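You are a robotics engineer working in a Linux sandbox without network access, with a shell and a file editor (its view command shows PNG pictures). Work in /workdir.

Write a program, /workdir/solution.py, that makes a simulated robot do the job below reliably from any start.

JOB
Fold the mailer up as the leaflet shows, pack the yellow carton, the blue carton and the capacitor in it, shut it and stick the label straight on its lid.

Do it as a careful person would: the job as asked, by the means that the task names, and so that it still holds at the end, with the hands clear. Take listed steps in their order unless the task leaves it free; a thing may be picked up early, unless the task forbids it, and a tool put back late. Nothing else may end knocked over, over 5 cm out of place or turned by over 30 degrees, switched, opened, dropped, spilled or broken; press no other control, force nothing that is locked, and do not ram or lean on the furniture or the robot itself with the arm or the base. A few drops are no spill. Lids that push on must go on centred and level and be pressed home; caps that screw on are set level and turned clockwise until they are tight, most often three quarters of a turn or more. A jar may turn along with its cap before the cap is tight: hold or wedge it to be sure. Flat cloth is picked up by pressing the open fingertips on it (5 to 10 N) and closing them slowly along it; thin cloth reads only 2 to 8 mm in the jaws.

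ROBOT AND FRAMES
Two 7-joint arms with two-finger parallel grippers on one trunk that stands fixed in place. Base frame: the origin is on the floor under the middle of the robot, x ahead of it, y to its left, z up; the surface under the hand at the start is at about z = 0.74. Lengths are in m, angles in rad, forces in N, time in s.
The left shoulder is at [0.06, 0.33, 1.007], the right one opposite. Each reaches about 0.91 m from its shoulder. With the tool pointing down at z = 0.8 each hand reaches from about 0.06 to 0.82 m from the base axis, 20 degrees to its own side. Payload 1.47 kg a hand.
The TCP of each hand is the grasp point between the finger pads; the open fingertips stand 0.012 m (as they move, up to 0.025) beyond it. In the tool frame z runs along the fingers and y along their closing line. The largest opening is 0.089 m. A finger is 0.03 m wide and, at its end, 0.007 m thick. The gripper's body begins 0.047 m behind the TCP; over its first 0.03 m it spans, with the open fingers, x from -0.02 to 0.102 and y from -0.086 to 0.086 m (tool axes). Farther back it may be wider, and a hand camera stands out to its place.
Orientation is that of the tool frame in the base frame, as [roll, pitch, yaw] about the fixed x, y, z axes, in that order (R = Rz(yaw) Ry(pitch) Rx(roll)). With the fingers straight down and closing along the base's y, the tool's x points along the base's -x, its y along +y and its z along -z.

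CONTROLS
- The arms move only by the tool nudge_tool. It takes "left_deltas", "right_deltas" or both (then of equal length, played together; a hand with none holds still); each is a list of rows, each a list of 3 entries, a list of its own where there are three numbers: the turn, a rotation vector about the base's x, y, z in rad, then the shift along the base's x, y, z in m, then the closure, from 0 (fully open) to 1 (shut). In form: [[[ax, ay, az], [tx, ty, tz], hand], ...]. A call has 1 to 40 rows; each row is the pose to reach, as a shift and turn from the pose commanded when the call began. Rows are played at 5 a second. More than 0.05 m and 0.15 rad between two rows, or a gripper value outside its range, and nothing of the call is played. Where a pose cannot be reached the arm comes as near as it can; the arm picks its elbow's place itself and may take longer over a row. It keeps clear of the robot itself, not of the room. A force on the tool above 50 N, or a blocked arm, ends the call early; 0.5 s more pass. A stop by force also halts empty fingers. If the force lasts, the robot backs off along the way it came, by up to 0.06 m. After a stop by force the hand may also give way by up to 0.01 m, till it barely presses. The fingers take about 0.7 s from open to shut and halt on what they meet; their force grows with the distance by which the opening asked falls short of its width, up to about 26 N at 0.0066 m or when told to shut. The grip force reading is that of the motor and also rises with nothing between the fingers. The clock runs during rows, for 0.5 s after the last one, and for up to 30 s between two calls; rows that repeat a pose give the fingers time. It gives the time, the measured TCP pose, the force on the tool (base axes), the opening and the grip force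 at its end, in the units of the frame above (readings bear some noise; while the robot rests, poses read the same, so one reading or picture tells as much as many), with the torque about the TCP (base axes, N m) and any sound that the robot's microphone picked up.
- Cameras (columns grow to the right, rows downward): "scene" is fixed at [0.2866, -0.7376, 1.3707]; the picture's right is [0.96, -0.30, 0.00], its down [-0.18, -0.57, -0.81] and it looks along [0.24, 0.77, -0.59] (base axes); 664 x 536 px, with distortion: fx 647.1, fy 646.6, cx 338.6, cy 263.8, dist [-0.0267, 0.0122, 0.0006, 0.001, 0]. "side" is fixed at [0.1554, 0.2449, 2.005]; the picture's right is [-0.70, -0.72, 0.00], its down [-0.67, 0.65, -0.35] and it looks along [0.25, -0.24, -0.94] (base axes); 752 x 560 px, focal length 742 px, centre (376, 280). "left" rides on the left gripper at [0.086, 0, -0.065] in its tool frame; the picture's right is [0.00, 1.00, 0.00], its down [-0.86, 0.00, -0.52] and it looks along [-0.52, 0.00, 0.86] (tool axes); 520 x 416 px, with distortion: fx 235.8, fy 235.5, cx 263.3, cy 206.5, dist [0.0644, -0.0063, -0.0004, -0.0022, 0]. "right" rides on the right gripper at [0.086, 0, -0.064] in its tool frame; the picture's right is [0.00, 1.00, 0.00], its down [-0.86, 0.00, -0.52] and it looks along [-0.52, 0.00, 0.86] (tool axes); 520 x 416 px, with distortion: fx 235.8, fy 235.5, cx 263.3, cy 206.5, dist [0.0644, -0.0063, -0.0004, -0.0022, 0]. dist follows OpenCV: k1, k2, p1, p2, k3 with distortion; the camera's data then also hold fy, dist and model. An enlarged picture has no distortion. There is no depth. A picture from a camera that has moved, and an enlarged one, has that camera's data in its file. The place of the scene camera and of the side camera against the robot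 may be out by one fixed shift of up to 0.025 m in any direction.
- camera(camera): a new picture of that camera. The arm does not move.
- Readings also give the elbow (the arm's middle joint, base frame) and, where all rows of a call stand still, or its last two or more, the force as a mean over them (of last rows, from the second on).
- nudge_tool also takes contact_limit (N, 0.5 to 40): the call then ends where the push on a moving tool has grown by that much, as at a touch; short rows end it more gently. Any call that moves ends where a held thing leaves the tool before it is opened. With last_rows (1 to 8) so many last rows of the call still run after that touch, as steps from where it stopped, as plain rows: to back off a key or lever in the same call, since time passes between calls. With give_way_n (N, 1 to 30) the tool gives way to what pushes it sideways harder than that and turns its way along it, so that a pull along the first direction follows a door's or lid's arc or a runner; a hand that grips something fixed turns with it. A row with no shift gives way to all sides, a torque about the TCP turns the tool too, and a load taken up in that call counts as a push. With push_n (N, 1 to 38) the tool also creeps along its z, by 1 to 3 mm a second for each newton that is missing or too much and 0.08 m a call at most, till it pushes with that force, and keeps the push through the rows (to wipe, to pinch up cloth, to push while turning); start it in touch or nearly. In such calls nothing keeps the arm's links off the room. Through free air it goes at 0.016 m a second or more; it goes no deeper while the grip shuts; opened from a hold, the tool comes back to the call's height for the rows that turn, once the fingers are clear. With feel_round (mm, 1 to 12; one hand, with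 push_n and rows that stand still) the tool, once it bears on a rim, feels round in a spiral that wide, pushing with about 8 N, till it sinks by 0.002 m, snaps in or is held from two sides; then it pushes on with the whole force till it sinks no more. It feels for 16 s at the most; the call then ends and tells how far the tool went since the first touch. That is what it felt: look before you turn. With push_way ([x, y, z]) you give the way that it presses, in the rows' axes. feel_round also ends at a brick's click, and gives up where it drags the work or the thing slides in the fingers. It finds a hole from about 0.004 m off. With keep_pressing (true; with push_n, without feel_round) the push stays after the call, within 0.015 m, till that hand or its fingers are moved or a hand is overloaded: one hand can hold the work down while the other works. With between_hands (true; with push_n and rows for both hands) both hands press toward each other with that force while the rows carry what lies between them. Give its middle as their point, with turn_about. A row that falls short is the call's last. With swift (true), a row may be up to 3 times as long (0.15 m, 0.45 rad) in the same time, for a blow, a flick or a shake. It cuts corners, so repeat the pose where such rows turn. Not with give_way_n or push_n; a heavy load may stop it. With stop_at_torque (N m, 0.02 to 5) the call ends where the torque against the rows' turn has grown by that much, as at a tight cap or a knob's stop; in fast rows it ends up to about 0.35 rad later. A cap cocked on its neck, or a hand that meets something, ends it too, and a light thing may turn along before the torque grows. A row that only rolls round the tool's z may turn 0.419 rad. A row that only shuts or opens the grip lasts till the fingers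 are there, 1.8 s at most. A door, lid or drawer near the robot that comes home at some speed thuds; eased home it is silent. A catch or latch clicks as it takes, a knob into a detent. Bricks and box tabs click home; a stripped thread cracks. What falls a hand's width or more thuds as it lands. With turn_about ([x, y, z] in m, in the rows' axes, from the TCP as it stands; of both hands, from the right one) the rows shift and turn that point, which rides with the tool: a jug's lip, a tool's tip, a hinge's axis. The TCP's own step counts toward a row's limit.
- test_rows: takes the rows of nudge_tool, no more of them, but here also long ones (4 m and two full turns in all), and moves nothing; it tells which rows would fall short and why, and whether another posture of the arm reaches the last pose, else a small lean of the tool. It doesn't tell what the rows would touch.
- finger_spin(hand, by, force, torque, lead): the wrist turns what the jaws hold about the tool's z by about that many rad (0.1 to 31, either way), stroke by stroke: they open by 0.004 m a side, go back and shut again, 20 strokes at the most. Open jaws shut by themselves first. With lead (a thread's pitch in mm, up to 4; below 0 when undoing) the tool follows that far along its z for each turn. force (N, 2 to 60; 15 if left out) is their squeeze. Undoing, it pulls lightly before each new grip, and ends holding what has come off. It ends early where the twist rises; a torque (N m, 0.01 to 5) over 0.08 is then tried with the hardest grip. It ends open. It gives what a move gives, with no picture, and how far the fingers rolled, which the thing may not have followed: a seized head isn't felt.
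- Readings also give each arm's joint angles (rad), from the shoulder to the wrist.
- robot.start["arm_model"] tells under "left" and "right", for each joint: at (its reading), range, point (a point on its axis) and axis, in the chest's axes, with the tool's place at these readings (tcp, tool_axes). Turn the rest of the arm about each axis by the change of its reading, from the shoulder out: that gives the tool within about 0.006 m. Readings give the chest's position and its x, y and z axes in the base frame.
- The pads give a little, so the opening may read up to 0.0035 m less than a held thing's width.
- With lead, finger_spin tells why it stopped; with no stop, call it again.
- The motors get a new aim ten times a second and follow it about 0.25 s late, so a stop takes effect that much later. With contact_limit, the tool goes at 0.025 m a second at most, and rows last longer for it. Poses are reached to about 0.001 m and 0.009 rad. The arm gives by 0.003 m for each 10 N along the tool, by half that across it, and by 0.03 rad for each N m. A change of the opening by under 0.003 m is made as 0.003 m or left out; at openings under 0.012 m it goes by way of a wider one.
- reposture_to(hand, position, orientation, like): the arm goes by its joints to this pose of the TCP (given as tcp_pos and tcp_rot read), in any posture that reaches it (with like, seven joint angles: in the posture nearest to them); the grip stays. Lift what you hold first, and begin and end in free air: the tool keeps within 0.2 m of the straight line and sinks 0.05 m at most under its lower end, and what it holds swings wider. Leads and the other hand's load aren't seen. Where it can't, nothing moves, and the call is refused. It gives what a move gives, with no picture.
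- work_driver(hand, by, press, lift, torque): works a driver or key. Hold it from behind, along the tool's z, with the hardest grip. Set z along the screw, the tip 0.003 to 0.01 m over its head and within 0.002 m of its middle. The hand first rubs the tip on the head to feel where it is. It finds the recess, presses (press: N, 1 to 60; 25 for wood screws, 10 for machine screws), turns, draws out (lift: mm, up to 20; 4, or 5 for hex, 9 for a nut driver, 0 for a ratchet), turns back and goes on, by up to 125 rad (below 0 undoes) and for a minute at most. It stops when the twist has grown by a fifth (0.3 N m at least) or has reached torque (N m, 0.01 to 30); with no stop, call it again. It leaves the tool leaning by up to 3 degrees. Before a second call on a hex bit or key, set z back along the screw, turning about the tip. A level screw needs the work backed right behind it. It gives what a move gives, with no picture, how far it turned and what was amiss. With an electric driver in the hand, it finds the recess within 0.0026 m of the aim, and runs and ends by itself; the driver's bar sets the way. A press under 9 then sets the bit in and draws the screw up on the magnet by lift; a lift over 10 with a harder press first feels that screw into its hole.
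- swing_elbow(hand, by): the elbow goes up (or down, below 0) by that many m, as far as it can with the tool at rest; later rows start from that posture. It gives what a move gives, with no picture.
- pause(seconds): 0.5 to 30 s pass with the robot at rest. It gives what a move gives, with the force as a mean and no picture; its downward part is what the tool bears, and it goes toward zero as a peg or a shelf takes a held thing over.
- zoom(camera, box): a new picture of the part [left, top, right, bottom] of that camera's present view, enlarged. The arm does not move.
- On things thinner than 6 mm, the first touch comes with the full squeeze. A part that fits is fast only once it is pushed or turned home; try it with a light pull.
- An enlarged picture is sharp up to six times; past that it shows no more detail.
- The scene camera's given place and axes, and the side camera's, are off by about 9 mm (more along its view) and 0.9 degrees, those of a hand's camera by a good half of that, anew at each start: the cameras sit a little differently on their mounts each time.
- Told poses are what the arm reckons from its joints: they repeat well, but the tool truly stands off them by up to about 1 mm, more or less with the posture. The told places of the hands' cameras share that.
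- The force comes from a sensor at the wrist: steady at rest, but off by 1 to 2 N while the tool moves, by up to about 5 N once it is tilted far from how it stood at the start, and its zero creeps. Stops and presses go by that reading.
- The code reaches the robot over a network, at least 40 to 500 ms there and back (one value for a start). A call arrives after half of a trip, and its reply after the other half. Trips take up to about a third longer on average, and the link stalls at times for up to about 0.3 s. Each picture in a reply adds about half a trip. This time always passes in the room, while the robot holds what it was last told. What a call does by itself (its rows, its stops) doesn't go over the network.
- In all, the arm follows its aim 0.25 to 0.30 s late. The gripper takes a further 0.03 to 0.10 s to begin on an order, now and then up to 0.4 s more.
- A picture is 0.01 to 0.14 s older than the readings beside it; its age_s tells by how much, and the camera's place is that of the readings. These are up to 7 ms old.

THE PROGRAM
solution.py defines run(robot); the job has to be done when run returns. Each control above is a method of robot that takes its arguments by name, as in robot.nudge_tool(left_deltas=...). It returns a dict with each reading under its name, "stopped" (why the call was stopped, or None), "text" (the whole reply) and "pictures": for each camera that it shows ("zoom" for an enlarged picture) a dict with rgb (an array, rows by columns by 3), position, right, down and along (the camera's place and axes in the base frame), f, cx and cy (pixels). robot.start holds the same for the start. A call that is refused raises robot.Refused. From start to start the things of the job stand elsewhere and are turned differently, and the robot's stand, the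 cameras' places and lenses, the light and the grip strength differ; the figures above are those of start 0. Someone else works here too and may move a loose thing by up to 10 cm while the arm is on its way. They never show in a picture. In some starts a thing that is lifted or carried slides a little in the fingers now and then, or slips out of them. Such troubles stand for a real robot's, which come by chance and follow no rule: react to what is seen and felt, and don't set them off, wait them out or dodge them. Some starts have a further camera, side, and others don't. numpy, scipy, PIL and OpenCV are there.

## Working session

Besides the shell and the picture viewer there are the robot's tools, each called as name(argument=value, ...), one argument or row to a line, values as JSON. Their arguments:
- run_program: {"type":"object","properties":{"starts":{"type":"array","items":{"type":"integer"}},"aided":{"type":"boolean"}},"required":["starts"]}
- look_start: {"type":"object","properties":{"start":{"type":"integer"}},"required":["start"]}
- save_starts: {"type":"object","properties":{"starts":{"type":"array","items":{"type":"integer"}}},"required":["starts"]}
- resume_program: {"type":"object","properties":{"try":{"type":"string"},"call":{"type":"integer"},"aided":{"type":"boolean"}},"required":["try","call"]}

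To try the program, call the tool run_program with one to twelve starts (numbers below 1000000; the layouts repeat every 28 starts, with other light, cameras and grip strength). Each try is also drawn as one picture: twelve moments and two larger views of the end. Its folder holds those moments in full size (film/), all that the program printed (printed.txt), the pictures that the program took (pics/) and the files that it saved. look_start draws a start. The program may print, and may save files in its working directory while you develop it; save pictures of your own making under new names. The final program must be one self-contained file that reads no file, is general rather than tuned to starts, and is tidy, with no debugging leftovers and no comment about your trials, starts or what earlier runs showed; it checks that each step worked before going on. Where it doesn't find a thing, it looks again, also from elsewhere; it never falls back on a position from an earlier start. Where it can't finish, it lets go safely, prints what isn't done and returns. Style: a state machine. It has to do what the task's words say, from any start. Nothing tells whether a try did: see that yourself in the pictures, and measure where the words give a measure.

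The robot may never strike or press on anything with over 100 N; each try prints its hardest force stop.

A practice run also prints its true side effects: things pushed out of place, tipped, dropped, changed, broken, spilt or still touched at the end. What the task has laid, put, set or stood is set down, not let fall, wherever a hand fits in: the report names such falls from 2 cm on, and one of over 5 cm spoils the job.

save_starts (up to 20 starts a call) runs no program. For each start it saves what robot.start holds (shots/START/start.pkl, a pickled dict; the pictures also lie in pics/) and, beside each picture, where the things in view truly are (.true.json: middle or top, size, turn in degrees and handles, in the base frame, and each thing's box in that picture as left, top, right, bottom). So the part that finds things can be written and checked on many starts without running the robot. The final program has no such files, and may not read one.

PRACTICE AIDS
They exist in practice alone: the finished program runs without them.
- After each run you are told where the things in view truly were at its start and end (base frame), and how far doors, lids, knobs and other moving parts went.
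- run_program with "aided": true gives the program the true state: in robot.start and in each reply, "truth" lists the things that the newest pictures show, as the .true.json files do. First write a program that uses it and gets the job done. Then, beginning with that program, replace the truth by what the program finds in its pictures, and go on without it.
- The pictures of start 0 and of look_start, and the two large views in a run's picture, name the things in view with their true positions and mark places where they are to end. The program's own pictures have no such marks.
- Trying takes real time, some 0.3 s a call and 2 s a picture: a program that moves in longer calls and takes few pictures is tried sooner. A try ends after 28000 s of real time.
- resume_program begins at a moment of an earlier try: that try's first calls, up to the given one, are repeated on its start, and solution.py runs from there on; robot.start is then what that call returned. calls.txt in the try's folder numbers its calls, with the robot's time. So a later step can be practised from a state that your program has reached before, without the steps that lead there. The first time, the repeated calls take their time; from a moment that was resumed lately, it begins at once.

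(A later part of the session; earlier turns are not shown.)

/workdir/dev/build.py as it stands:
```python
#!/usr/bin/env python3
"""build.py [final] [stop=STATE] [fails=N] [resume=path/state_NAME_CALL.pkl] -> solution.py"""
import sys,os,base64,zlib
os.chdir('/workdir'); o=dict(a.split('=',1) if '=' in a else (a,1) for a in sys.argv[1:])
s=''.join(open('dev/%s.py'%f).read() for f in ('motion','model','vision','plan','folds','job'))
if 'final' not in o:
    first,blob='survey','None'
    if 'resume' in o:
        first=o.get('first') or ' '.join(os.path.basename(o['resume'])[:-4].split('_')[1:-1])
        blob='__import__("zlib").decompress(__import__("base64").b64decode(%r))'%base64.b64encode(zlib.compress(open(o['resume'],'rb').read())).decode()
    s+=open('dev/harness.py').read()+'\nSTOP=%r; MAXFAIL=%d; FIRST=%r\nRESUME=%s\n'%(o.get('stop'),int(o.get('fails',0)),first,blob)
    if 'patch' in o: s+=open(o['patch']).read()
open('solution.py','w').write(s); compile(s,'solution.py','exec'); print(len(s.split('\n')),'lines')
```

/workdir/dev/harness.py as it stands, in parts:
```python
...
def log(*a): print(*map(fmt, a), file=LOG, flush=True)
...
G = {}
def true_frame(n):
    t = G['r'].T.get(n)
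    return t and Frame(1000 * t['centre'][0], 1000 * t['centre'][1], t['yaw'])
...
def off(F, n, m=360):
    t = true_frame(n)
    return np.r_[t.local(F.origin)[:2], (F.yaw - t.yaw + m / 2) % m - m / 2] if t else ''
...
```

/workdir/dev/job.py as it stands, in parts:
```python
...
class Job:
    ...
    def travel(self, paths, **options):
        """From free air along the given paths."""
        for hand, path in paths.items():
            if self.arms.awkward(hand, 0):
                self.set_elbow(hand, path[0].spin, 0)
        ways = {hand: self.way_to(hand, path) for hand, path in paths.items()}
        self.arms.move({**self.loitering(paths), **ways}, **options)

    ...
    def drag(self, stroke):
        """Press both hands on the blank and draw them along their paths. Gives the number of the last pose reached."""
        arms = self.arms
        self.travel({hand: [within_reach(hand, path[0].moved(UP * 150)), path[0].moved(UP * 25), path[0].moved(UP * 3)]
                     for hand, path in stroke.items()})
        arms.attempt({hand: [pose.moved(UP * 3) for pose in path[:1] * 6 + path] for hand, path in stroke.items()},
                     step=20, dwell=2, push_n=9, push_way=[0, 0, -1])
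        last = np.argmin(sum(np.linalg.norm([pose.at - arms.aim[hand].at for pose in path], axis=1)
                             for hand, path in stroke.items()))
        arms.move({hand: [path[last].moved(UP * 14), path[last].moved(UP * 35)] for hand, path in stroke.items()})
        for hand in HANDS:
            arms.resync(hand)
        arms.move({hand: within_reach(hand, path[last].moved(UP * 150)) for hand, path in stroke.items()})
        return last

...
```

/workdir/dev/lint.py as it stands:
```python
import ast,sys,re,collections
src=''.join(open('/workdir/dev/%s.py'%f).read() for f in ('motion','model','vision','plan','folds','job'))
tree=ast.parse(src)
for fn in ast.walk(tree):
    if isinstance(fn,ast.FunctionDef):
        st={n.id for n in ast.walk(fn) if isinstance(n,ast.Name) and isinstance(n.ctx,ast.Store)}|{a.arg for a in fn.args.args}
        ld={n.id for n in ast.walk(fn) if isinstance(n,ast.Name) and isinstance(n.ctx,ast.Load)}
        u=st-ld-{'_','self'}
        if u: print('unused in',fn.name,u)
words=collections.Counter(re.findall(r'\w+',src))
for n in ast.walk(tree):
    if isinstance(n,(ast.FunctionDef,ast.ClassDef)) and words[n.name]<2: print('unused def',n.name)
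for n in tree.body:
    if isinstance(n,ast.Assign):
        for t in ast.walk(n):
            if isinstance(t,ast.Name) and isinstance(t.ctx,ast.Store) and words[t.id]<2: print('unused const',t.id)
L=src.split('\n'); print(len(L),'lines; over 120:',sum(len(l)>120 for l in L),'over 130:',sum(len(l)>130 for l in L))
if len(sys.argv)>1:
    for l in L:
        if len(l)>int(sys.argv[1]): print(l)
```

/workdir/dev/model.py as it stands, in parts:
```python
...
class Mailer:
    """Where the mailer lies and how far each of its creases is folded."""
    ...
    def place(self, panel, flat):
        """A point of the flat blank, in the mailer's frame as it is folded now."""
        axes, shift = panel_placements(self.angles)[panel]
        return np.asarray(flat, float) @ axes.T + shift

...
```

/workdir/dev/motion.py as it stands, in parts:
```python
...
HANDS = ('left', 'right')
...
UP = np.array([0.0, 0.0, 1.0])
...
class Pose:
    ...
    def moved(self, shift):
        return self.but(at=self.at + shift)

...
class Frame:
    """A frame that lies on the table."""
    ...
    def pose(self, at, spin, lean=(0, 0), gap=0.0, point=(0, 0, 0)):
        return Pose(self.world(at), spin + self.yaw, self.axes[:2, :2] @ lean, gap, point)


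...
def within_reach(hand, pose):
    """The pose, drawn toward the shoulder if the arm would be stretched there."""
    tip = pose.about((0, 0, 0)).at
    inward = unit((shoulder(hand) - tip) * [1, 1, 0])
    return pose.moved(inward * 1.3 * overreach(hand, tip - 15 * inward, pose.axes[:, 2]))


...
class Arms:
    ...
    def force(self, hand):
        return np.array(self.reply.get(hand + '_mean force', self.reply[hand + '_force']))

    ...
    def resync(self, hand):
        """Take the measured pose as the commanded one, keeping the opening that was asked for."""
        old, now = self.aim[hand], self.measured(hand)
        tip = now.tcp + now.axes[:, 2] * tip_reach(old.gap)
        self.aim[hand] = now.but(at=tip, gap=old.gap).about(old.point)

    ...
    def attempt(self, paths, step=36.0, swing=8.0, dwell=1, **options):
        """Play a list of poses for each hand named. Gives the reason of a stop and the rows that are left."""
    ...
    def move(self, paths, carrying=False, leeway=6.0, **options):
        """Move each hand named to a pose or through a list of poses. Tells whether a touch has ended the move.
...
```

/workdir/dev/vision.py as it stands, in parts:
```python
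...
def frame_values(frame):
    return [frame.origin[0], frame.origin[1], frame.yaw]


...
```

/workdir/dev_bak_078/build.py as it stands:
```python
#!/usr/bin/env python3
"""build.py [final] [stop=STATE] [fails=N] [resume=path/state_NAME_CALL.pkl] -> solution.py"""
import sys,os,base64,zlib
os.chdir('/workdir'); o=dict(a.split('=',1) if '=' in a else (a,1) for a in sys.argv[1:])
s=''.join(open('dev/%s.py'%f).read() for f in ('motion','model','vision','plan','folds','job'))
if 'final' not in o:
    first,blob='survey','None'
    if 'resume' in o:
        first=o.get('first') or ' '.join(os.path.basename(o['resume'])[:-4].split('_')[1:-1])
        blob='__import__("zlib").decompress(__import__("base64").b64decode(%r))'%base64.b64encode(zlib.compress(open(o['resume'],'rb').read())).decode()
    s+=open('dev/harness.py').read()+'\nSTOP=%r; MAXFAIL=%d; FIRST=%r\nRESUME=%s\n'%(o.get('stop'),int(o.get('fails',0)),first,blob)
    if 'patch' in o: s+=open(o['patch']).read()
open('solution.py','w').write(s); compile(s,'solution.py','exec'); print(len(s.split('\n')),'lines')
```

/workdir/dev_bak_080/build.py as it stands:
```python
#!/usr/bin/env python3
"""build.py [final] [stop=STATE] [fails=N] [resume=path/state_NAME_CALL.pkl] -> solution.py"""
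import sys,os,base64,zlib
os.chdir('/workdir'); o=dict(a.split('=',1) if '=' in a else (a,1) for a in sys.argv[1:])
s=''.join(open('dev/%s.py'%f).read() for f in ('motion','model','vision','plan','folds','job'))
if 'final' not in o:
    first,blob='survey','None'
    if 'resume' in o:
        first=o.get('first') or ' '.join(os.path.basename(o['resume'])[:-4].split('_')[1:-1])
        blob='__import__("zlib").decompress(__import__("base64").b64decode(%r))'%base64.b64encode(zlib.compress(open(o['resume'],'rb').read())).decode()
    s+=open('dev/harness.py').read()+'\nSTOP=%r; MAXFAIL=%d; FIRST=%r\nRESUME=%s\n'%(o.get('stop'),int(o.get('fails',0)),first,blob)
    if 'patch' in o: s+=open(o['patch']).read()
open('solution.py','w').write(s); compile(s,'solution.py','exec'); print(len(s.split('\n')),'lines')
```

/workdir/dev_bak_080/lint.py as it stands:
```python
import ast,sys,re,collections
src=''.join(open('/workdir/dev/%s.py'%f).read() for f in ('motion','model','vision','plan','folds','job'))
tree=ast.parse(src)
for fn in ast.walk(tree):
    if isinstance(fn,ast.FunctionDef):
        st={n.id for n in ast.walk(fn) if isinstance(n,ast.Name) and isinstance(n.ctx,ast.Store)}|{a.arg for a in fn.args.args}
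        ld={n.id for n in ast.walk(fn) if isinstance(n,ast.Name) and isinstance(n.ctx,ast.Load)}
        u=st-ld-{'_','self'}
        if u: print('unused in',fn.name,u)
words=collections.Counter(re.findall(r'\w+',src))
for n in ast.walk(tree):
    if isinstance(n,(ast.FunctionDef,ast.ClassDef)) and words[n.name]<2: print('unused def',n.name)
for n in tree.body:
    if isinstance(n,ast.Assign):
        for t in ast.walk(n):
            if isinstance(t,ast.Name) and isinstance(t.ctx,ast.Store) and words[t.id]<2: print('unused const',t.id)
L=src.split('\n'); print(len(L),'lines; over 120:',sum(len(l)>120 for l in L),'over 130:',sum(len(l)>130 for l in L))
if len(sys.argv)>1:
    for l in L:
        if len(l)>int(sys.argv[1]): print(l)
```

```bash
cd /workdir && for f in runs/07[0138]_*/log.txt runs/081_*/log.txt; do grep -a -B1 'drag .*passed its limit' $f | sed 's/ g0.0//g; s/the force on the tool passed its limit//; s/(the readings.*//; s/| M \[[^]]*\]//' | cut -c1-230 | sed "s|^|$(echo $f | cut -d/ -f2 | cut -c1-3,10-) |"; done; grep -a -c ' drag ' runs/081_*/log.txt | tr '\n' ' '; grep -n "def stroke" -A32 dev/plan.py
```

```text
0709   . 36 t71 drag l [182.1,-19.8,6.8] [0.3,0.1,0.1] J[-14,50,42,92,-41,49,112] r [-181.2,20.1,5.7] [0.1,0.1,0.2] J[-17,52,31,88,-40,33,111] | 
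0709   * 37 t75 drag l [198.3,19.8,3.8] [0.2,0.6,0.5] J[-13,47,42,96,-37,54,112] r [-163.1,-30.9,5.1] [1,1.4,2.9] J[-10,57,28,78,-41,31,112]  stopped in row 14 (right hand):  at 50 N 
07111   . 36 t75 drag l [-50.5,-85.3,5.4] [-0.2,0.9,-0.1] J[-13,47,34,92,-36,44,115] r [-103.7,77.7,5.6] [-0.1,0,0] J[-1,54,40,88,-49,39,116] | 
07111   * 37 t80 drag l [24.6,-116.1,3.2] [-0.7,0.2,-0.1] J[-21,43,35,99,-30,50,107] r [-105.8,-10.3,4.6] [0.3,0.1,1.5] J[10,64,36,70,-50,37,117]  stopped in row 19 (right hand):  at 50 N 
07347   . 27 t58 drag l [-181.7,19.9,5.2] [-0.2,0.1,-0.1] J[-28,34,45,117,-26,58,111] r [181.2,-19.5,5.9] [-0,-0.4,-0.4] J[-17,35,45,115,-29,59,109] | 
07347   * 28 t61 drag l [-188,19.2,4.2] [0.1,0.2,0.2] J[-28,33,45,117,-26,58,110] r [173.3,-14.5,3.8] [0.4,-0.8,2.1] J[-15,36,45,114,-29,59,110]  stopped in row 10 (right hand):  at 50 N 
07864   . 27 t42 drag l [-181.4,-20.5,5.5] [-0.1,0.3,0] J[-26,38,43,109,-31,56,109] r [97.8,167.6,5.3] [1,-0.6,0.7] J[-1,58,31,78,-45,32,113] | 
07864   * 28 t46 drag l [-184.2,-76.5,3.9] [0.7,-0,2.1] J[-27,34,43,116,-27,58,109] r [86.5,123.7,4.3] [1.3,-0.9,1.5] J[0,52,30,87,-43,32,116]  stopped in row 15 (left hand):  at 50 N 
07867   . 49 t106 drag l [-49.2,-84.7,5.5] [-0.1,-0.6,0.5] J[-13,47,34,92,-35,44,115] r [-104.5,77.7,5.9] [0.1,0.6,-0.2] J[-1,54,40,88,-49,39,116]  
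07867   * 50 t110 drag l [-19.2,-105.7,3] [0.6,-0.3,1.1] J[-17,46,34,94,-32,48,109] r [-109.3,37.6,4.7] [1,0.3,0.9] J[3,57,36,84,-52,32,120]  stopped in row 14 (right hand):  at 50 N 
081100   . 34 t65 drag l [-182.6,20.3,5.5] [0.4,0.1,0.1] J[-20,42,42,103,-33,55,111] r [181.2,-20.1,6] [-0.1,0.2,0.2] J[-13,30,35,116,-20,56,105] | 
081100   * 35 t68 drag l [-177.6,3.1,3.5] [-5.7,0,28.5] J[-19,40,42,106,-32,55,111] r [185.5,-14.2,4] [-2.7,-2.3,5.7] J[-13,31,34,116,-20,56,104]  stopped in row 11 (left hand):  at 50 N 
081101   . 71 t139 drag l [-181.6,19.4,5.5] [-0.2,-0.2,-0.1] J[-5,26,10,116,-5,53,95] r [182.2,-20.3,5.7] [-0,0.2,-0.6] J[-6,36,43,112,-29,57,111] | 
081101   * 72 t142 drag l [-194.2,6.9,4.3] [-0.2,0.1,0.8] J[-5,25,9,118,-5,53,94] r [168.1,4.3,2.8] [0,-0.1,0.8] J[-4,38,41,108,-30,56,111]  stopped in row 12 (right hand):  at 50 N 
runs/081_start100/log.txt:8 runs/081_start101/log.txt:16 runs/081_start103/log.txt:8 runs/081_start104/log.txt:40 runs/081_start106/log.txt:8 runs/081_start85/log.txt:8 runs/081_start86/log.txt:16 runs/081_start87/log.txt:8 runs/081_start88/log.txt:8 runs/081_start89/log.txt:16 runs/081_start91/log.txt:12 runs/081_start95/log.txt:32 145:    def stroke(self, route):
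146-        """Poses of both hands that drag the blank along as much of its route as one hold allows."""
147-        points = spread(route, HANDLES)
148-        points = np.dstack([points, np.full(points.shape[:2], TABLE_Z + CARD)])
149-        usable = {}
150-        for hand, s in SIDES.items():
151-            way, lean = heading(hand, points), drag_lean(hand, points)
152-            pointing = np.dstack([cos(way) * sin(lean), sin(way) * sin(lean), -cos(lean)])
153-            camera = points[..., :2] + 90 * np.dstack([cos(way - s * 105), sin(way - s * 105)])
154-            usable[hand] = ((points[..., 0] > self.edge + 12) & (overreach(hand, points, pointing) == 0)
155-                            & (lookup(self.room, points - 75 * pointing) > 62)
156-                            & (lookup(self.room, points) > 25) & (lookup(self.room, camera) > 25))
157-        apart = points[:, :, None] - points[:, None]
158-        good = usable['left'][:, :, None] & usable['right'][:, None] & (apart[..., 1] > 150)
159-        good[np.abs(route[:, 2] - route[0, 2]) > 40] = False
160-        steps = np.cumprod(good, axis=0).sum(0)
161-        pair = np.unravel_index(np.argmax(steps + np.linalg.norm(apart[0], axis=-1) / 150 * (steps > 1)), steps.shape)
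162-        if steps[pair] < 2:
163-            raise Setback('the hands find no hold by which to drag the blank')
164-        stroke = {}
165-        for hand, k in zip(HANDS, pair):
166-            track = points[:steps[pair], k]
167-            way, lean = heading(hand, track.mean(0)), drag_lean(hand, track)
168-            stroke[hand] = [Pose(p, way - 90 * SIDES[hand], -a * level(way)) for p, a in zip(track, lean)]
169-        return stroke
170-
171-    def parking_place(self, hand, taken, others, near):
172-        """A free spot for an item, easy to reach and close to `near`."""
173-        spots = np.dstack([GRID, np.full(GRID.shape[:2], TABLE_Z + 8)])
174-        cost = np.linalg.norm(GRID - near[:2], axis=2) + 30 * lack(distance_to(taken), 58)
175-        cost += 20 * lack(self.room, 62) + 20 * lack(GRID[..., 0], self.edge + 45)
176-        cost += 15 * lack(distance_to(footprint(others)), 62)
177-        cost += 10 * overreach(hand, spots + (spots - shoulder(hand)) * [0.04, 0.04, 0], -UP)
```

```bash
cd /workdir && ls runs/081_start101/state_* | head -4 | tr '\n' ' '; grep -n "def route" -A16 dev/plan.py; cat > /tmp/p.py <<'E'
def drag_b(self, stroke):
    arms = self.arms
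    idle = {hand: arms.force(hand)[2] for hand in HANDS}
    arms.move({hand: [path[0].moved(UP * z) for z in (3, 1, -1, -3)] for hand, path in stroke.items()}, dwell=2)
    sink = {hand: np.clip(3 + (9 - arms.force(hand)[2] + idle[hand]) / 2.8, 1.5, 7) for hand in HANDS}
    log('   sink', *[np.round(sink[h], 1) for h in HANDS], *[arms.force(h)[2] for h in HANDS])
    out = arms.attempt({hand: [pose.moved(-UP * sink[hand]) for pose in path[:1] + path] for hand, path in stroke.items()}, step=20, dwell=2)
    return out[0]
def drag_a(self, stroke):
    return self.arms.attempt({hand: [pose.moved(UP * 3) for pose in path[:1] * 6 + path] for hand, path in stroke.items()}, step=20, dwell=2, push_n=9, push_way=[0, 0, -1])[0]
def experiment(self):
    arms = self.arms; rng = np.random.default_rng(1); first = True
    for k in range(70):
        frame = self.mailer.frame
        goal = Frame(*self.place.origin[:2] + rng.uniform(-1, 1, 2) * (25, 35) + (10, 0), self.place.yaw + rng.uniform(-12, 12))
        route = np.linspace(frame_values(frame), frame_values(goal), 6)
        try:
            stroke = self.table.stroke(route)
            ways = {hand: [path[0].moved(UP * 40), path[0].moved(UP * 25), path[0].moved(UP * 3)] for hand, path in stroke.items()}
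            (self.travel if first else arms.move)(ways); first = False
            stop = (drag_b if k % 2 else drag_a)(self, stroke)
            F = [arms.force(h)[2] for h in HANDS]
            for hand in HANDS: arms.resync(hand)
            arms.move({hand: [arms.aim[hand].moved(UP * 14), arms.aim[hand].moved(UP * 40)] for hand in HANDS})
            t = true_frame('mailer'); want = Frame(*route[len(stroke['left']) - 1])
            log('##', 'AB'[k % 2], 'STOP' if stop else 'ok', 'way', np.array(frame_values(want)) - frame_values(frame), 'slip', off(want, 'mailer'), 'F', *F, 'fresh' * ('mailer' in G['r'].fresh))
            self.mailer = Mailer(t)
        except Setback as e:
            log('## setback', str(e)[:80])
    raise Halt
Job.start_creases = experiment
E
python3 dev/build.py resume=$(ls runs/081_start101/state_crease_*) patch=/tmp/p.py
```

```text
runs/081_start101/state_align_15.pkl runs/081_start101/state_back_115.pkl runs/081_start101/state_blue_295.pkl runs/081_start101/state_capacitor_317.pkl 122:    def route(self, start, goal, items):
123-        """Places through which to drag the blank: to some spot, round on that spot, and on to the goal."""
124-        first, last = (np.r_[frame.world(MIDDLE)[:2], frame.yaw] for frame in (start, goal))
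125-        spots = np.vstack([(first[:2] + last[:2]) / 2, GRID[::4, ::4].reshape(-1, 2)])
126-        spots = spots[(spots[:, 0] > self.edge + 90) & (spots[:, 0] < 700) & (lookup(self.room, spots) > 150)]
127-        outline, item_room = probe_points(BLANK) - MIDDLE[:2], distance_to(footprint(items))
128-        allowed = min(14, lookup(self.room, spread(first, outline)).min())
129-        best, short = (np.inf, None), wrap(last[2] - first[2])
130-        for swing in [short] + [short - 360 * np.sign(short)] * int(abs(short) > 120):
131-            for length, ways in detours(first, np.r_[last[:2], first[2] + swing], spots):
132-                points = spread(ways, outline)
133-                room = lookup(self.room, points)
134-                cost = 0.5 * abs(swing) + 0.2 * length
135-                cost += 4 * lack(room, allowed).max(2).sum(1) + 50 * (room == 0).sum((1, 2))
136-                cost += 0.03 * lack(points[..., 0], self.edge - 30).max(2).sum(1)
137-                cost += 0.3 * lack(lookup(item_room, points), 15).max(2).sum(1)
138-                if cost.min() < best[0]:
2229 lines
```

```bash
cd /workdir && ls runs/081_start101/state_crease_*
```

```text
runs/081_start101/state_crease_91.pkl
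```

resume_program(
  try="runs/081_start101",
  call=91,
  aided=true,
)

```text
start 101: the program ran to its end; ended at 661 s after 243 calls; force stops 11, the hardest at 50 N; side effects: none; picture: runs/084_start101/film.png
truly, at the start (base frame, m): mailer middle [0.448, 0.028, 0.741], turned -117.0 degrees; yellow carton middle [0.437, 0.261, 0.749], turned 85.0 degrees; mailer inside top [0.452, 0.026, 0.743], turned -117.0 degrees; blue carton middle [0.625, 0.215, 0.748], turned 42.0 degrees; capacitor middle [0.433, 0.343, 0.749], turned 103.0 degrees; label middle [0.537, -0.279, 0.816], turned -77.0 degrees; mailer right back ear middle [0.471, -0.101, 0.741], turned to 0.0 degrees (shut 90.0, open 0.0); mailer right wall top middle [0.38, -0.104, 0.741], turned to -0.0 degrees (shut 90.0, open 0.0); mailer right outer wall middle [0.396, -0.074, 0.741], turned to -0.0 degrees (shut 90.0, open 0.0); mailer right inner wall middle [0.366, -0.132, 0.741], turned to -0.0 degrees (shut 90.0, open 0.0); mailer right lid wing middle [0.547, -0.131, 0.741], turned to 0.0 degrees (shut 90.0, open 0.0); label feeder middle [0.585, -0.268, 0.777], turned -77.0 degrees; mailer left inner wall middle [0.531, 0.189, 0.741], turned to -0.0 degrees (shut 90.0, open 0.0); mailer back wall middle [0.521, -0.009, 0.741], turned to -0.0 degrees (shut 90.0, open 0.0); mailer right front ear middle [0.33, -0.029, 0.741], turned to -0.0 degrees (shut 90.0, open 0.0); mailer left wall top middle [0.516, 0.16, 0.741], turned to -0.0 degrees (shut 90.0, open 0.0)
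truly, at the end (base frame, m): mailer middle [0.506, 0.159, 0.742], turned -77.0 degrees; yellow carton middle [0.552, 0.376, 0.749], turned 95.0 degrees; mailer inside top [0.509, 0.16, 0.743], turned -77.0 degrees; blue carton middle [0.637, 0.378, 0.748], turned 43.0 degrees; capacitor middle [0.398, 0.464, 0.749], turned 102.0 degrees; label middle [0.537, -0.279, 0.816], turned -77.0 degrees; mailer left inner wall middle [0.465, 0.335, 0.742], turned to 0.1 degrees (shut 90.0, open 0.0); mailer right inner wall middle [0.546, -0.017, 0.742], turned to 0.2 degrees (shut 90.0, open 0.0); mailer left wall top middle [0.473, 0.304, 0.742], turned to -0.2 degrees (shut 90.0, open 0.0); mailer right wall top middle [0.539, 0.014, 0.742], turned to -0.1 degrees (shut 90.0, open 0.0); mailer right outer wall middle [0.531, 0.046, 0.742], turned to 0.0 degrees (shut 90.0, open 0.0); mailer left outer wall middle [0.48, 0.272, 0.742], turned to 0.0 degrees (shut 90.0, open 0.0); mailer right front ear middle [0.451, 0.039, 0.742], turned to 0.2 degrees (shut 90.0, open 0.0); mailer left back ear middle [0.56, 0.279, 0.742], turned to 0.2 degrees (shut 90.0, open 0.0); mailer left front ear middle [0.405, 0.244, 0.742], turned to 0.2 degrees (shut 90.0, open 0.0); mailer right back ear middle [0.606, 0.074, 0.742], turned to 0.2 degrees (shut 90.0, open 0.0)
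truly, parts that move: mailer right back ear turns from 90 (shut) to 0 (open) degrees: 0 at the start, 0 to 0.2 on the way, 0.2 at the end; mailer right wall top turns from 90 (shut) to 0 (open) degrees: -0 at the start, -0.7 to -0 on the way, -0.1 at the end; mailer right outer wall turns from 90 (shut) to 0 (open) degrees: -0 at the start, -0.1 to 0.1 on the way, 0 at the end; mailer right inner wall turns from 90 (shut) to 0 (open) degrees: -0 at the start, -0 to 0.8 on the way, 0.2 at the end; mailer right lid wing turns from 90 (shut) to 0 (open) degrees: 0 at the start, 0 to 0 on the way, 0 at the end; mailer left inner wall turns from 90 (shut) to 0 (open) degrees: -0 at the start, -0 to 0.5 on the way, 0.1 at the end; mailer back wall turns from 90 (shut) to 0 (open) degrees: -0 at the start, -0 to -0 on the way, -0 at the end; mailer right front ear turns from 90 (shut) to 0 (open) degrees: -0 at the start, -0 to 0.2 on the way, 0.2 at the end
```

```bash
cd /workdir && grep -a '##' runs/084_start101/log.txt | awk '{print $2,$3}' | sort | uniq -c; grep -a '## . STOP' runs/084_start101/log.txt | cut -c1-120; echo; grep -a '## B ok' runs/084_start101/log.txt | head -12| cut -c1-120;  grep -a '## A ok' runs/084_start101/log.txt | head -8| cut -c1-120; grep -a sink runs/084_start101/log.txt | head -5;  grep -a 'its limit' runs/084_start101/log.txt | sed 's/ J\[[^]]*\]//g; s/ g0.0//g; s/the force on the tool passed its limit//; s/(the readings.*//; s/|.*stopped//' | cut -c1-200
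```

```text
      2 A STOP
     32 A ok
      7 B STOP
     28 B ok
      1 setback stopped
## A STOP way [9.5,34,-6.2] slip [-9.1,3.9,-1.5] F 2.00 1.50 fresh
## B STOP way [1,15,8.5] slip [-11.6,3.2,6.5] F 2.90 2.50 fresh
## B STOP way [28.1,51.4,-9.7] slip [-26,28.2,-6.7] F 3.10 0.70 fresh
## B STOP way [-41.8,22.1,9.1] slip [-10.5,-14.9,3.1] F 25.13 10.15 fresh
## B STOP way [-23.7,-4.2,-11.9] slip [-0.3,-17.2,-6.9] F 4.60 0.90 fresh
## A STOP way [12.6,-53.6,7.8] slip [47.7,-2.7,6.8] F 1.70 0.30 fresh
## B STOP way [30.3,7.8,1.3] slip [-0.7,27.1,0.3] F 4.40 1.50 fresh
## B STOP way [13.4,-10.2,-2.4] slip [10.6,7.9,-2.4] F 5.10 1.80 fresh
## B STOP way [6,-17.1,-8.9] slip [18.1,-0.5,-8.9] F 4.50 1.10 fresh

## B ok way [24.4,-35.2,5.2] slip [7.1,9.3,2.2] F 8.91 6.19 fresh
## B ok way [-37.6,25.7,1.9] slip [-6.6,-6.1,0.9] F 14.94 10.02 fresh
## B ok way [7.7,-43.6,-0.3] slip [9.8,-0.4,0.7] F 10.74 11.02 fresh
## B ok way [-24.2,-32.8,8.3] slip [5.8,-8.4,1.3] F 10.90 8.92 fresh
## B ok way [14.8,29.9,5] slip [-7,6.2,1] F 10.68 13.30 fresh
## B ok way [-32.9,10.9,-0.5] slip [-4.3,-7.8,0.5] F 9.11 6.37 fresh
## B ok way [0.5,12.8,-1.9] slip [-3.1,-0.4,-0.9] F 13.12 10.93 fresh
## B ok way [28.4,-40.6,2.3] slip [11.3,2.3,0.3] F 14.32 10.50 fresh
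## B ok way [18,49.5,-10.2] slip [-8.6,9.2,-3.2] F 12.47 12.50 fresh
## B ok way [28.2,-36.5,-3.4] slip [9.8,3.6,-1.4] F 16.48 9.13 fresh
## B ok way [-22.8,-24.7,-5.4] slip [4.4,-11,-2.4] F 9.27 6.22 fresh
## B ok way [-30.7,1.4,0.1] slip [-1.1,-7.7,0.1] F 11.89 9.84 fresh
## A ok way [4.4,1.6,5.2] slip [-1,2.7,2.2] F 7.97 9.07 fresh
## A ok way [7.5,7.2,-4.7] slip [-1.8,1.9,-2.7] F 7.49 8.96 fresh
## A ok way [-10.8,-0.6,9] slip [-0.3,-2.9,3] F 8.30 9.38 fresh
## A ok way [33.1,28.7,-4] slip [-3.3,11.7,-2] F 7.78 8.97 fresh
## A ok way [6.8,-11.9,-7] slip [5.2,0,-2] F 7.82 8.54 fresh
## A ok way [17.6,-25.8,0.2] slip [6.2,2.4,0.2] F 7.59 8.36 fresh
## A ok way [-19.6,24.4,-2.6] slip [-4.4,-2.2,-0.6] F 8.20 8.20 fresh
## A ok way [-23.4,-17.3,1.5] slip [1.7,-6.7,-0.5] F 8.18 8.44 fresh
   sink 3.90 4.80 7.01 4.02
   sink 2.00 3.00 18.99 10.41
   sink 2.80 2.90 12.59 13.25
   sink 2.70 3.00 14.47 11.10
   sink 2.80 2.60 12.78 12.41
  * 93 t185 drag_a l [-205.9,53.1,4] [-1.4,-0.4,2] r [152.7,-20.1,2.3] [-0.8,-0,1.5]  in row 13 (left hand):  at 50 N 
  * 118 t234 drag_b l [-186.1,14.1,3.9] [-0.3,-0.4,2.9] r [178.9,-7.1,2.3] [-0.1,-0.8,2.5]  in row 6 (right hand):  at 50 N 
  * 134 t265 experiment l [-186.3,18.2,4.7] [-0.6,-0.1,1.9] r [180.9,-22.9,2.3] [0.4,0.2,0.8]  in row 5 (right hand):  at 50 N 
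## setback stopped in row 5 (right hand):  at 50 N (t
  * 158 t313 drag_b l [-190.2,49.7,4.4] [1.5,-0.1,3.1] r [169.2,-12.6,2.4] [-0.3,0.5,0.7]  in row 6 (right hand):  at 50 N 
  * 179 t355 drag_b l [-213.6,-32.4,4.7] [2.1,7.3,25.1] r [151.8,-22.2,2.3] [5.3,0.3,10.2]  in row 9 (left hand):  at 50 N 
  * 186 t369 drag_b l [-186.3,-7.8,3.7] [-1.2,-1.5,4.6] r [178.3,-29.2,2.3] [0.3,0.1,0.9]  in row 8 (left hand):  at 50 N 
  * 189 t375 drag_a l [-174,20.7,4.4] [-0.4,0.5,1.7] r [190.8,-14.4,2.6] [0.6,-0.1,0.3]  in row 10 (left hand):  at 50 N 
  * 207 t409 drag_b l [-184,-17.5,3.7] [-0.5,-0.4,4.4] r [179.2,24.3,2.4] [0.7,0.1,1.5]  in row 5 (left hand):  at 50 N 
  * 263 t521 drag_b l [-180.8,26.5,3.3] [-0.5,-1.9,5.1] r [182.7,-19.3,2.6] [1.2,-0.7,1.8]  in row 6 (left hand):  at 50 N 
  * 291 t576 drag_b l [-182.6,21.7,3.8] [0.6,-0.2,4.5] r [180.1,-22.7,2.7] [0.2,-1.1,1.1]  in row 5 (left hand):  at 50 N 
```

```bash
cd /workdir && python3 - <<'E'
s=open('/tmp/p.py').read()
s=s.replace("def drag_b(self, stroke):","def drag_b(self, stroke, step):").replace("stroke.items()}, step=20, dwell=2)\n    return","stroke.items()}, step=step, dwell=2)\n    return")
s=s.replace("def drag_a(self, stroke):","def drag_a(self, stroke, step):").replace("step=20, dwell=2, push_n=9","step=step, dwell=2, push_n=9")
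s=s.replace("(drag_b if k % 2 else drag_a)(self, stroke)","(drag_b if k % 2 else drag_a)(self, stroke, 4)").replace("range(70)","range(100)")
s=s.replace("path[0].moved(UP * 25), path[0].moved(UP * 3)]","path[0].moved(UP * 25), path[0].moved(UP * 12), path[0].moved(UP * 6), path[0].moved(UP * 3)]")
s=s.replace("frame_values(goal), 6)","frame_values(goal), 6)")
open('/tmp/p.py','w').write(s)
E
python3 dev/build.py resume=$(ls runs/081_start101/state_crease_*) patch=/tmp/p.py; grep -n "def detours" -A18 dev/plan.py; grep -n "def drag_lean" -A8 dev/plan.py
```

```text
2229 lines
70:def detours(first, last, spots):
71-    """Ways from one place (x, y, turn) to another by each of these spots, turning on the way or on the spot."""
72-    swing, share = last[2] - first[2], np.linspace(0, 1, 7)[1:, None]
73-    for early, late in ((0.5, 0.5), (0.0, 1.0)):
74-        a, b = (np.c_[spots, np.full(len(spots), first[2] + k * swing)][:, None] for k in (early, late))
75-        turning = np.linspace(0, 1, 2 + int(abs(swing) * (late - early) / 8))[1:, None]
76-        length = np.linalg.norm(spots - first[:2], axis=1) + np.linalg.norm(spots - last[:2], axis=1) + 50 * late
77-        legs = first + (a - first) * share, a + (b - a) * turning, b + (last - b) * share
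78-        yield length, np.concatenate(legs, axis=1)
79-
80-
81-class Table:
82-    """What is known of the free room on the table."""
83-
84-    def __init__(self, edge, clutter, label):
85-        self.edge = edge
86-        feeder = cells_of([FEEDER, LABEL], frame_values(label.frame))
87-        clutter = clutter & (GRID[..., 0] > edge + 20) & (distance_to(feeder) > 45)
88-        _, parts, stats, _ = cv2.connectedComponentsWithStats(clutter.astype(np.uint8))
57:def drag_lean(hand, points):
58-    """How far a dragging hand leans toward its shoulder, for reach. Close by it leans away, so as not to dig in."""
59-    return np.interp(np.linalg.norm((points - shoulder(hand))[..., :2], axis=-1), [400, 600, 720], [-20, 0, 22])
60-
61-
62-def hand_outline(lean, gap):
63-    """Points round a hand as seen from above, x toward its camera, to which side it leans."""
64-    body = gap / 2 + 44
65-    points = [(0, gap / 2 + 12, 0), (-16, body, 60), (16, body, 60), (-37, 50, 80), (37, 50, 80), (0, 50, 140),
```

resume_program(
  try="runs/081_start101",
  call=91,
  aided=true,
)

```text
start 101: the program ran to its end; ended at 1083 s after 350 calls; force stops 12, the hardest at 50 N; side effects: none; picture: runs/085_start101/film.png
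truly, at the start (base frame, m): mailer middle [0.448, 0.028, 0.741], turned -117.0 degrees; yellow carton middle [0.437, 0.261, 0.749], turned 85.0 degrees; mailer inside top [0.452, 0.026, 0.743], turned -117.0 degrees; blue carton middle [0.625, 0.215, 0.748], turned 42.0 degrees; capacitor middle [0.433, 0.343, 0.749], turned 103.0 degrees; label middle [0.537, -0.279, 0.816], turned -77.0 degrees; mailer right back ear middle [0.471, -0.101, 0.741], turned to 0.0 degrees (shut 90.0, open 0.0); mailer right wall top middle [0.38, -0.104, 0.741], turned to -0.0 degrees (shut 90.0, open 0.0); mailer right outer wall middle [0.396, -0.074, 0.741], turned to -0.0 degrees (shut 90.0, open 0.0); mailer right inner wall middle [0.366, -0.132, 0.741], turned to -0.0 degrees (shut 90.0, open 0.0); mailer right lid wing middle [0.547, -0.131, 0.741], turned to 0.0 degrees (shut 90.0, open 0.0); label feeder middle [0.585, -0.268, 0.777], turned -77.0 degrees; mailer left inner wall middle [0.531, 0.189, 0.741], turned to -0.0 degrees (shut 90.0, open 0.0); mailer back wall middle [0.521, -0.009, 0.741], turned to -0.0 degrees (shut 90.0, open 0.0); mailer right front ear middle [0.33, -0.029, 0.741], turned to -0.0 degrees (shut 90.0, open 0.0); mailer left wall top middle [0.516, 0.16, 0.741], turned to -0.0 degrees (shut 90.0, open 0.0)
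truly, at the end (base frame, m): mailer middle [0.518, 0.122, 0.742], turned -81.0 degrees; yellow carton middle [0.554, 0.387, 0.749], turned 86.0 degrees; mailer inside top [0.521, 0.123, 0.743], turned -81.0 degrees; blue carton middle [0.637, 0.378, 0.748], turned 43.0 degrees; capacitor middle [0.398, 0.464, 0.749], turned 102.0 degrees; label middle [0.537, -0.279, 0.816], turned -77.0 degrees; mailer right inner wall middle [0.547, -0.056, 0.742], turned to 0.1 degrees (shut 90.0, open 0.0); mailer left inner wall middle [0.489, 0.3, 0.742], turned to 0.3 degrees (shut 90.0, open 0.0); mailer left wall top middle [0.494, 0.268, 0.742], turned to -0.3 degrees (shut 90.0, open 0.0); mailer right wall top middle [0.541, -0.025, 0.742], turned to -0.1 degrees (shut 90.0, open 0.0); mailer left outer wall middle [0.499, 0.236, 0.742], turned to 0.0 degrees (shut 90.0, open 0.0); mailer right outer wall middle [0.536, 0.008, 0.742], turned to -0.0 degrees (shut 90.0, open 0.0); mailer left back ear middle [0.579, 0.238, 0.742], turned to 0.2 degrees (shut 90.0, open 0.0); mailer right front ear middle [0.456, 0.005, 0.742], turned to 0.0 degrees (shut 90.0, open 0.0); mailer left front ear middle [0.422, 0.213, 0.742], turned to 0.2 degrees (shut 90.0, open 0.0); mailer right back ear middle [0.613, 0.031, 0.742], turned to 0.2 degrees (shut 90.0, open 0.0)
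truly, parts that move: mailer right back ear turns from 90 (shut) to 0 (open) degrees: 0 at the start, 0 to 0.2 on the way, 0.2 at the end; mailer right wall top turns from 90 (shut) to 0 (open) degrees: -0 at the start, -0.4 to -0 on the way, -0.1 at the end; mailer right outer wall turns from 90 (shut) to 0 (open) degrees: -0 at the start, -0 to -0 on the way, -0 at the end; mailer right inner wall turns from 90 (shut) to 0 (open) degrees: -0 at the start, -0 to 0.4 on the way, 0.1 at the end; mailer right lid wing turns from 90 (shut) to 0 (open) degrees: 0 at the start, 0 to 0 on the way, 0 at the end; mailer left inner wall turns from 90 (shut) to 0 (open) degrees: -0 at the start, -0 to 0.5 on the way, 0.3 at the end; mailer back wall turns from 90 (shut) to 0 (open) degrees: -0 at the start, -0 to -0 on the way, -0 at the end; mailer right front ear turns from 90 (shut) to 0 (open) degrees: -0 at the start, -0 to -0 on the way, 0 at the end
```

```bash
cd /workdir && grep -a '##' runs/085_start101/log.txt | awk '{print $2,$3}' | sort | uniq -c; grep -a -B1 'its limit' runs/085_start101/log.txt | grep -a 'its limit' | sed 's/ g0.0//g; s/the force on the tool passed its limit//; s/(the readings.*//; s/|.*stopped//' | cut -c1-210
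```

```text
     50 A ok
     12 B STOP
     38 B ok
  * 132 t287 drag_b l [-185.6,-15.4,4.2] [-1.3,-0.4,3] J[3,17,4,130,-1,52,91] r [176.2,32.5,2.3] [-0.3,-0.2,0.5] J[4,45,30,93,-28,48,107]  in row 10 (right hand):  at 50 N 
  * 174 t394 drag_b l [-181.1,17.5,4.2] [0.2,-0.4,2.8] J[4,23,-4,121,1,56,87] r [181.6,-20.7,2.5] [1.1,-1,1.5] J[12,39,23,100,-19,49,104]  in row 5 (left hand):  at 50 N 
  * 209 t487 drag_b l [-183.5,4.2,3.9] [-0.8,-1.3,5.1] J[7,22,-7,123,3,56,87] r [178,52.8,2.6] [0.4,0.2,1.1] J[16,41,19,95,-16,46,100]  in row 13 (left hand):  at 50 N 
  * 216 t506 drag_b l [-177.7,32.3,3.8] [-3.6,-6.3,20.2] J[7,25,-7,118,4,55,87] r [175,-69.9,2.6] [2.2,4.4,10.4] J[17,34,17,105,-13,49,100]  in row 19 (left hand):  at 50 N 
  * 244 t575 drag_b l [-180.5,16,4.2] [-0,-0.7,2.9] J[10,23,-8,121,4,55,87] r [182.6,-11.2,2.8] [0.8,-1.3,1.7] J[21,34,11,105,-8,50,95]  in row 10 (right hand):  at 50 N 
  * 300 t719 drag_b l [-182.1,21.7,3.9] [-0.2,-1,3.1] J[10,25,-11,117,7,54,86] r [180.6,-19.7,2.9] [0.4,-1.4,1.7] J[30,33,4,105,-3,50,91]  in row 5 (right hand):  at 50 N 
  * 307 t734 drag_b l [-176.7,22.9,3.5] [1,-1,4.1] J[12,27,-10,116,5,53,85] r [187.8,-15.3,2.9] [1.5,-0.3,2.2] J[29,34,2,104,-1,48,92]  in row 6 (left hand):  at 50 N 
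  * 363 t881 drag_b l [-188.3,-1.7,4.2] [-0.3,-0.8,2.5] J[14,23,-11,122,5,56,86] r [173.3,22.9,2.8] [0.9,-1.1,1.9] J[32,35,-2,101,1,49,89]  in row 19 (right hand):  at 50 N 
  * 370 t897 drag_b l [-184.1,25.6,3.7] [-0.7,-1,4.6] J[12,25,-13,118,7,55,86] r [180.5,-20.7,2.4] [-0.1,-1,1.4] J[33,38,-2,98,1,45,88]  in row 5 (left hand):  at 50 N 
  * 384 t932 drag_b l [-182.7,25.9,3.6] [-0.9,-1.3,5.1] J[15,24,-11,120,6,57,87] r [183,-19.8,2.7] [-0.1,-1,1.3] J[32,34,-3,104,2,48,87]  in row 7 (left hand):  at 50 N 
  * 391 t948 drag_b l [-179.6,22.7,3.7] [1.7,-0.2,3.2] J[13,25,-12,118,5,55,84] r [181.9,-24,3.1] [0.6,-0,0.3] J[35,33,-3,105,2,49,89]  in row 6 (left hand):  at 50 N 
  * 412 t1000 drag_b l [-179.9,30.3,3.6] [0.1,-1.3,4.1] J[13,26,-12,117,6,55,85] r [182.9,-21.6,2.8] [0.4,-0.7,1] J[35,33,-3,105,3,50,89]  in row 9 (left hand):  at 50 N 
```

```bash
cd /workdir && python3 - <<'E'
p='dev/job.py'; s=open(p).read()
s=s.replace("""                     step=20, dwell=2, push_n=9, push_way=[0, 0, -1])""","""                     step=5, dwell=2, push_n=9, push_way=[0, 0, -1])""")
s=s.replace("""        self.travel({hand: [within_reach(hand, path[0].moved(UP * 150)), path[0].moved(UP * 25), path[0].moved(UP * 3)]
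                     for hand, path in stroke.items()})
""","""        self.travel({hand: [within_reach(hand, path[0].moved(UP * 150)), *(path[0].moved(UP * z) for z in (25, 12, 6))]
                     for hand, path in stroke.items()})
""")
open(p,'w').write(s)
E
python3 dev/lint.py 120; python3 dev/build.py fails=5
```

```text
2048 lines; over 120: 0 over 130: 0
2198 lines
```

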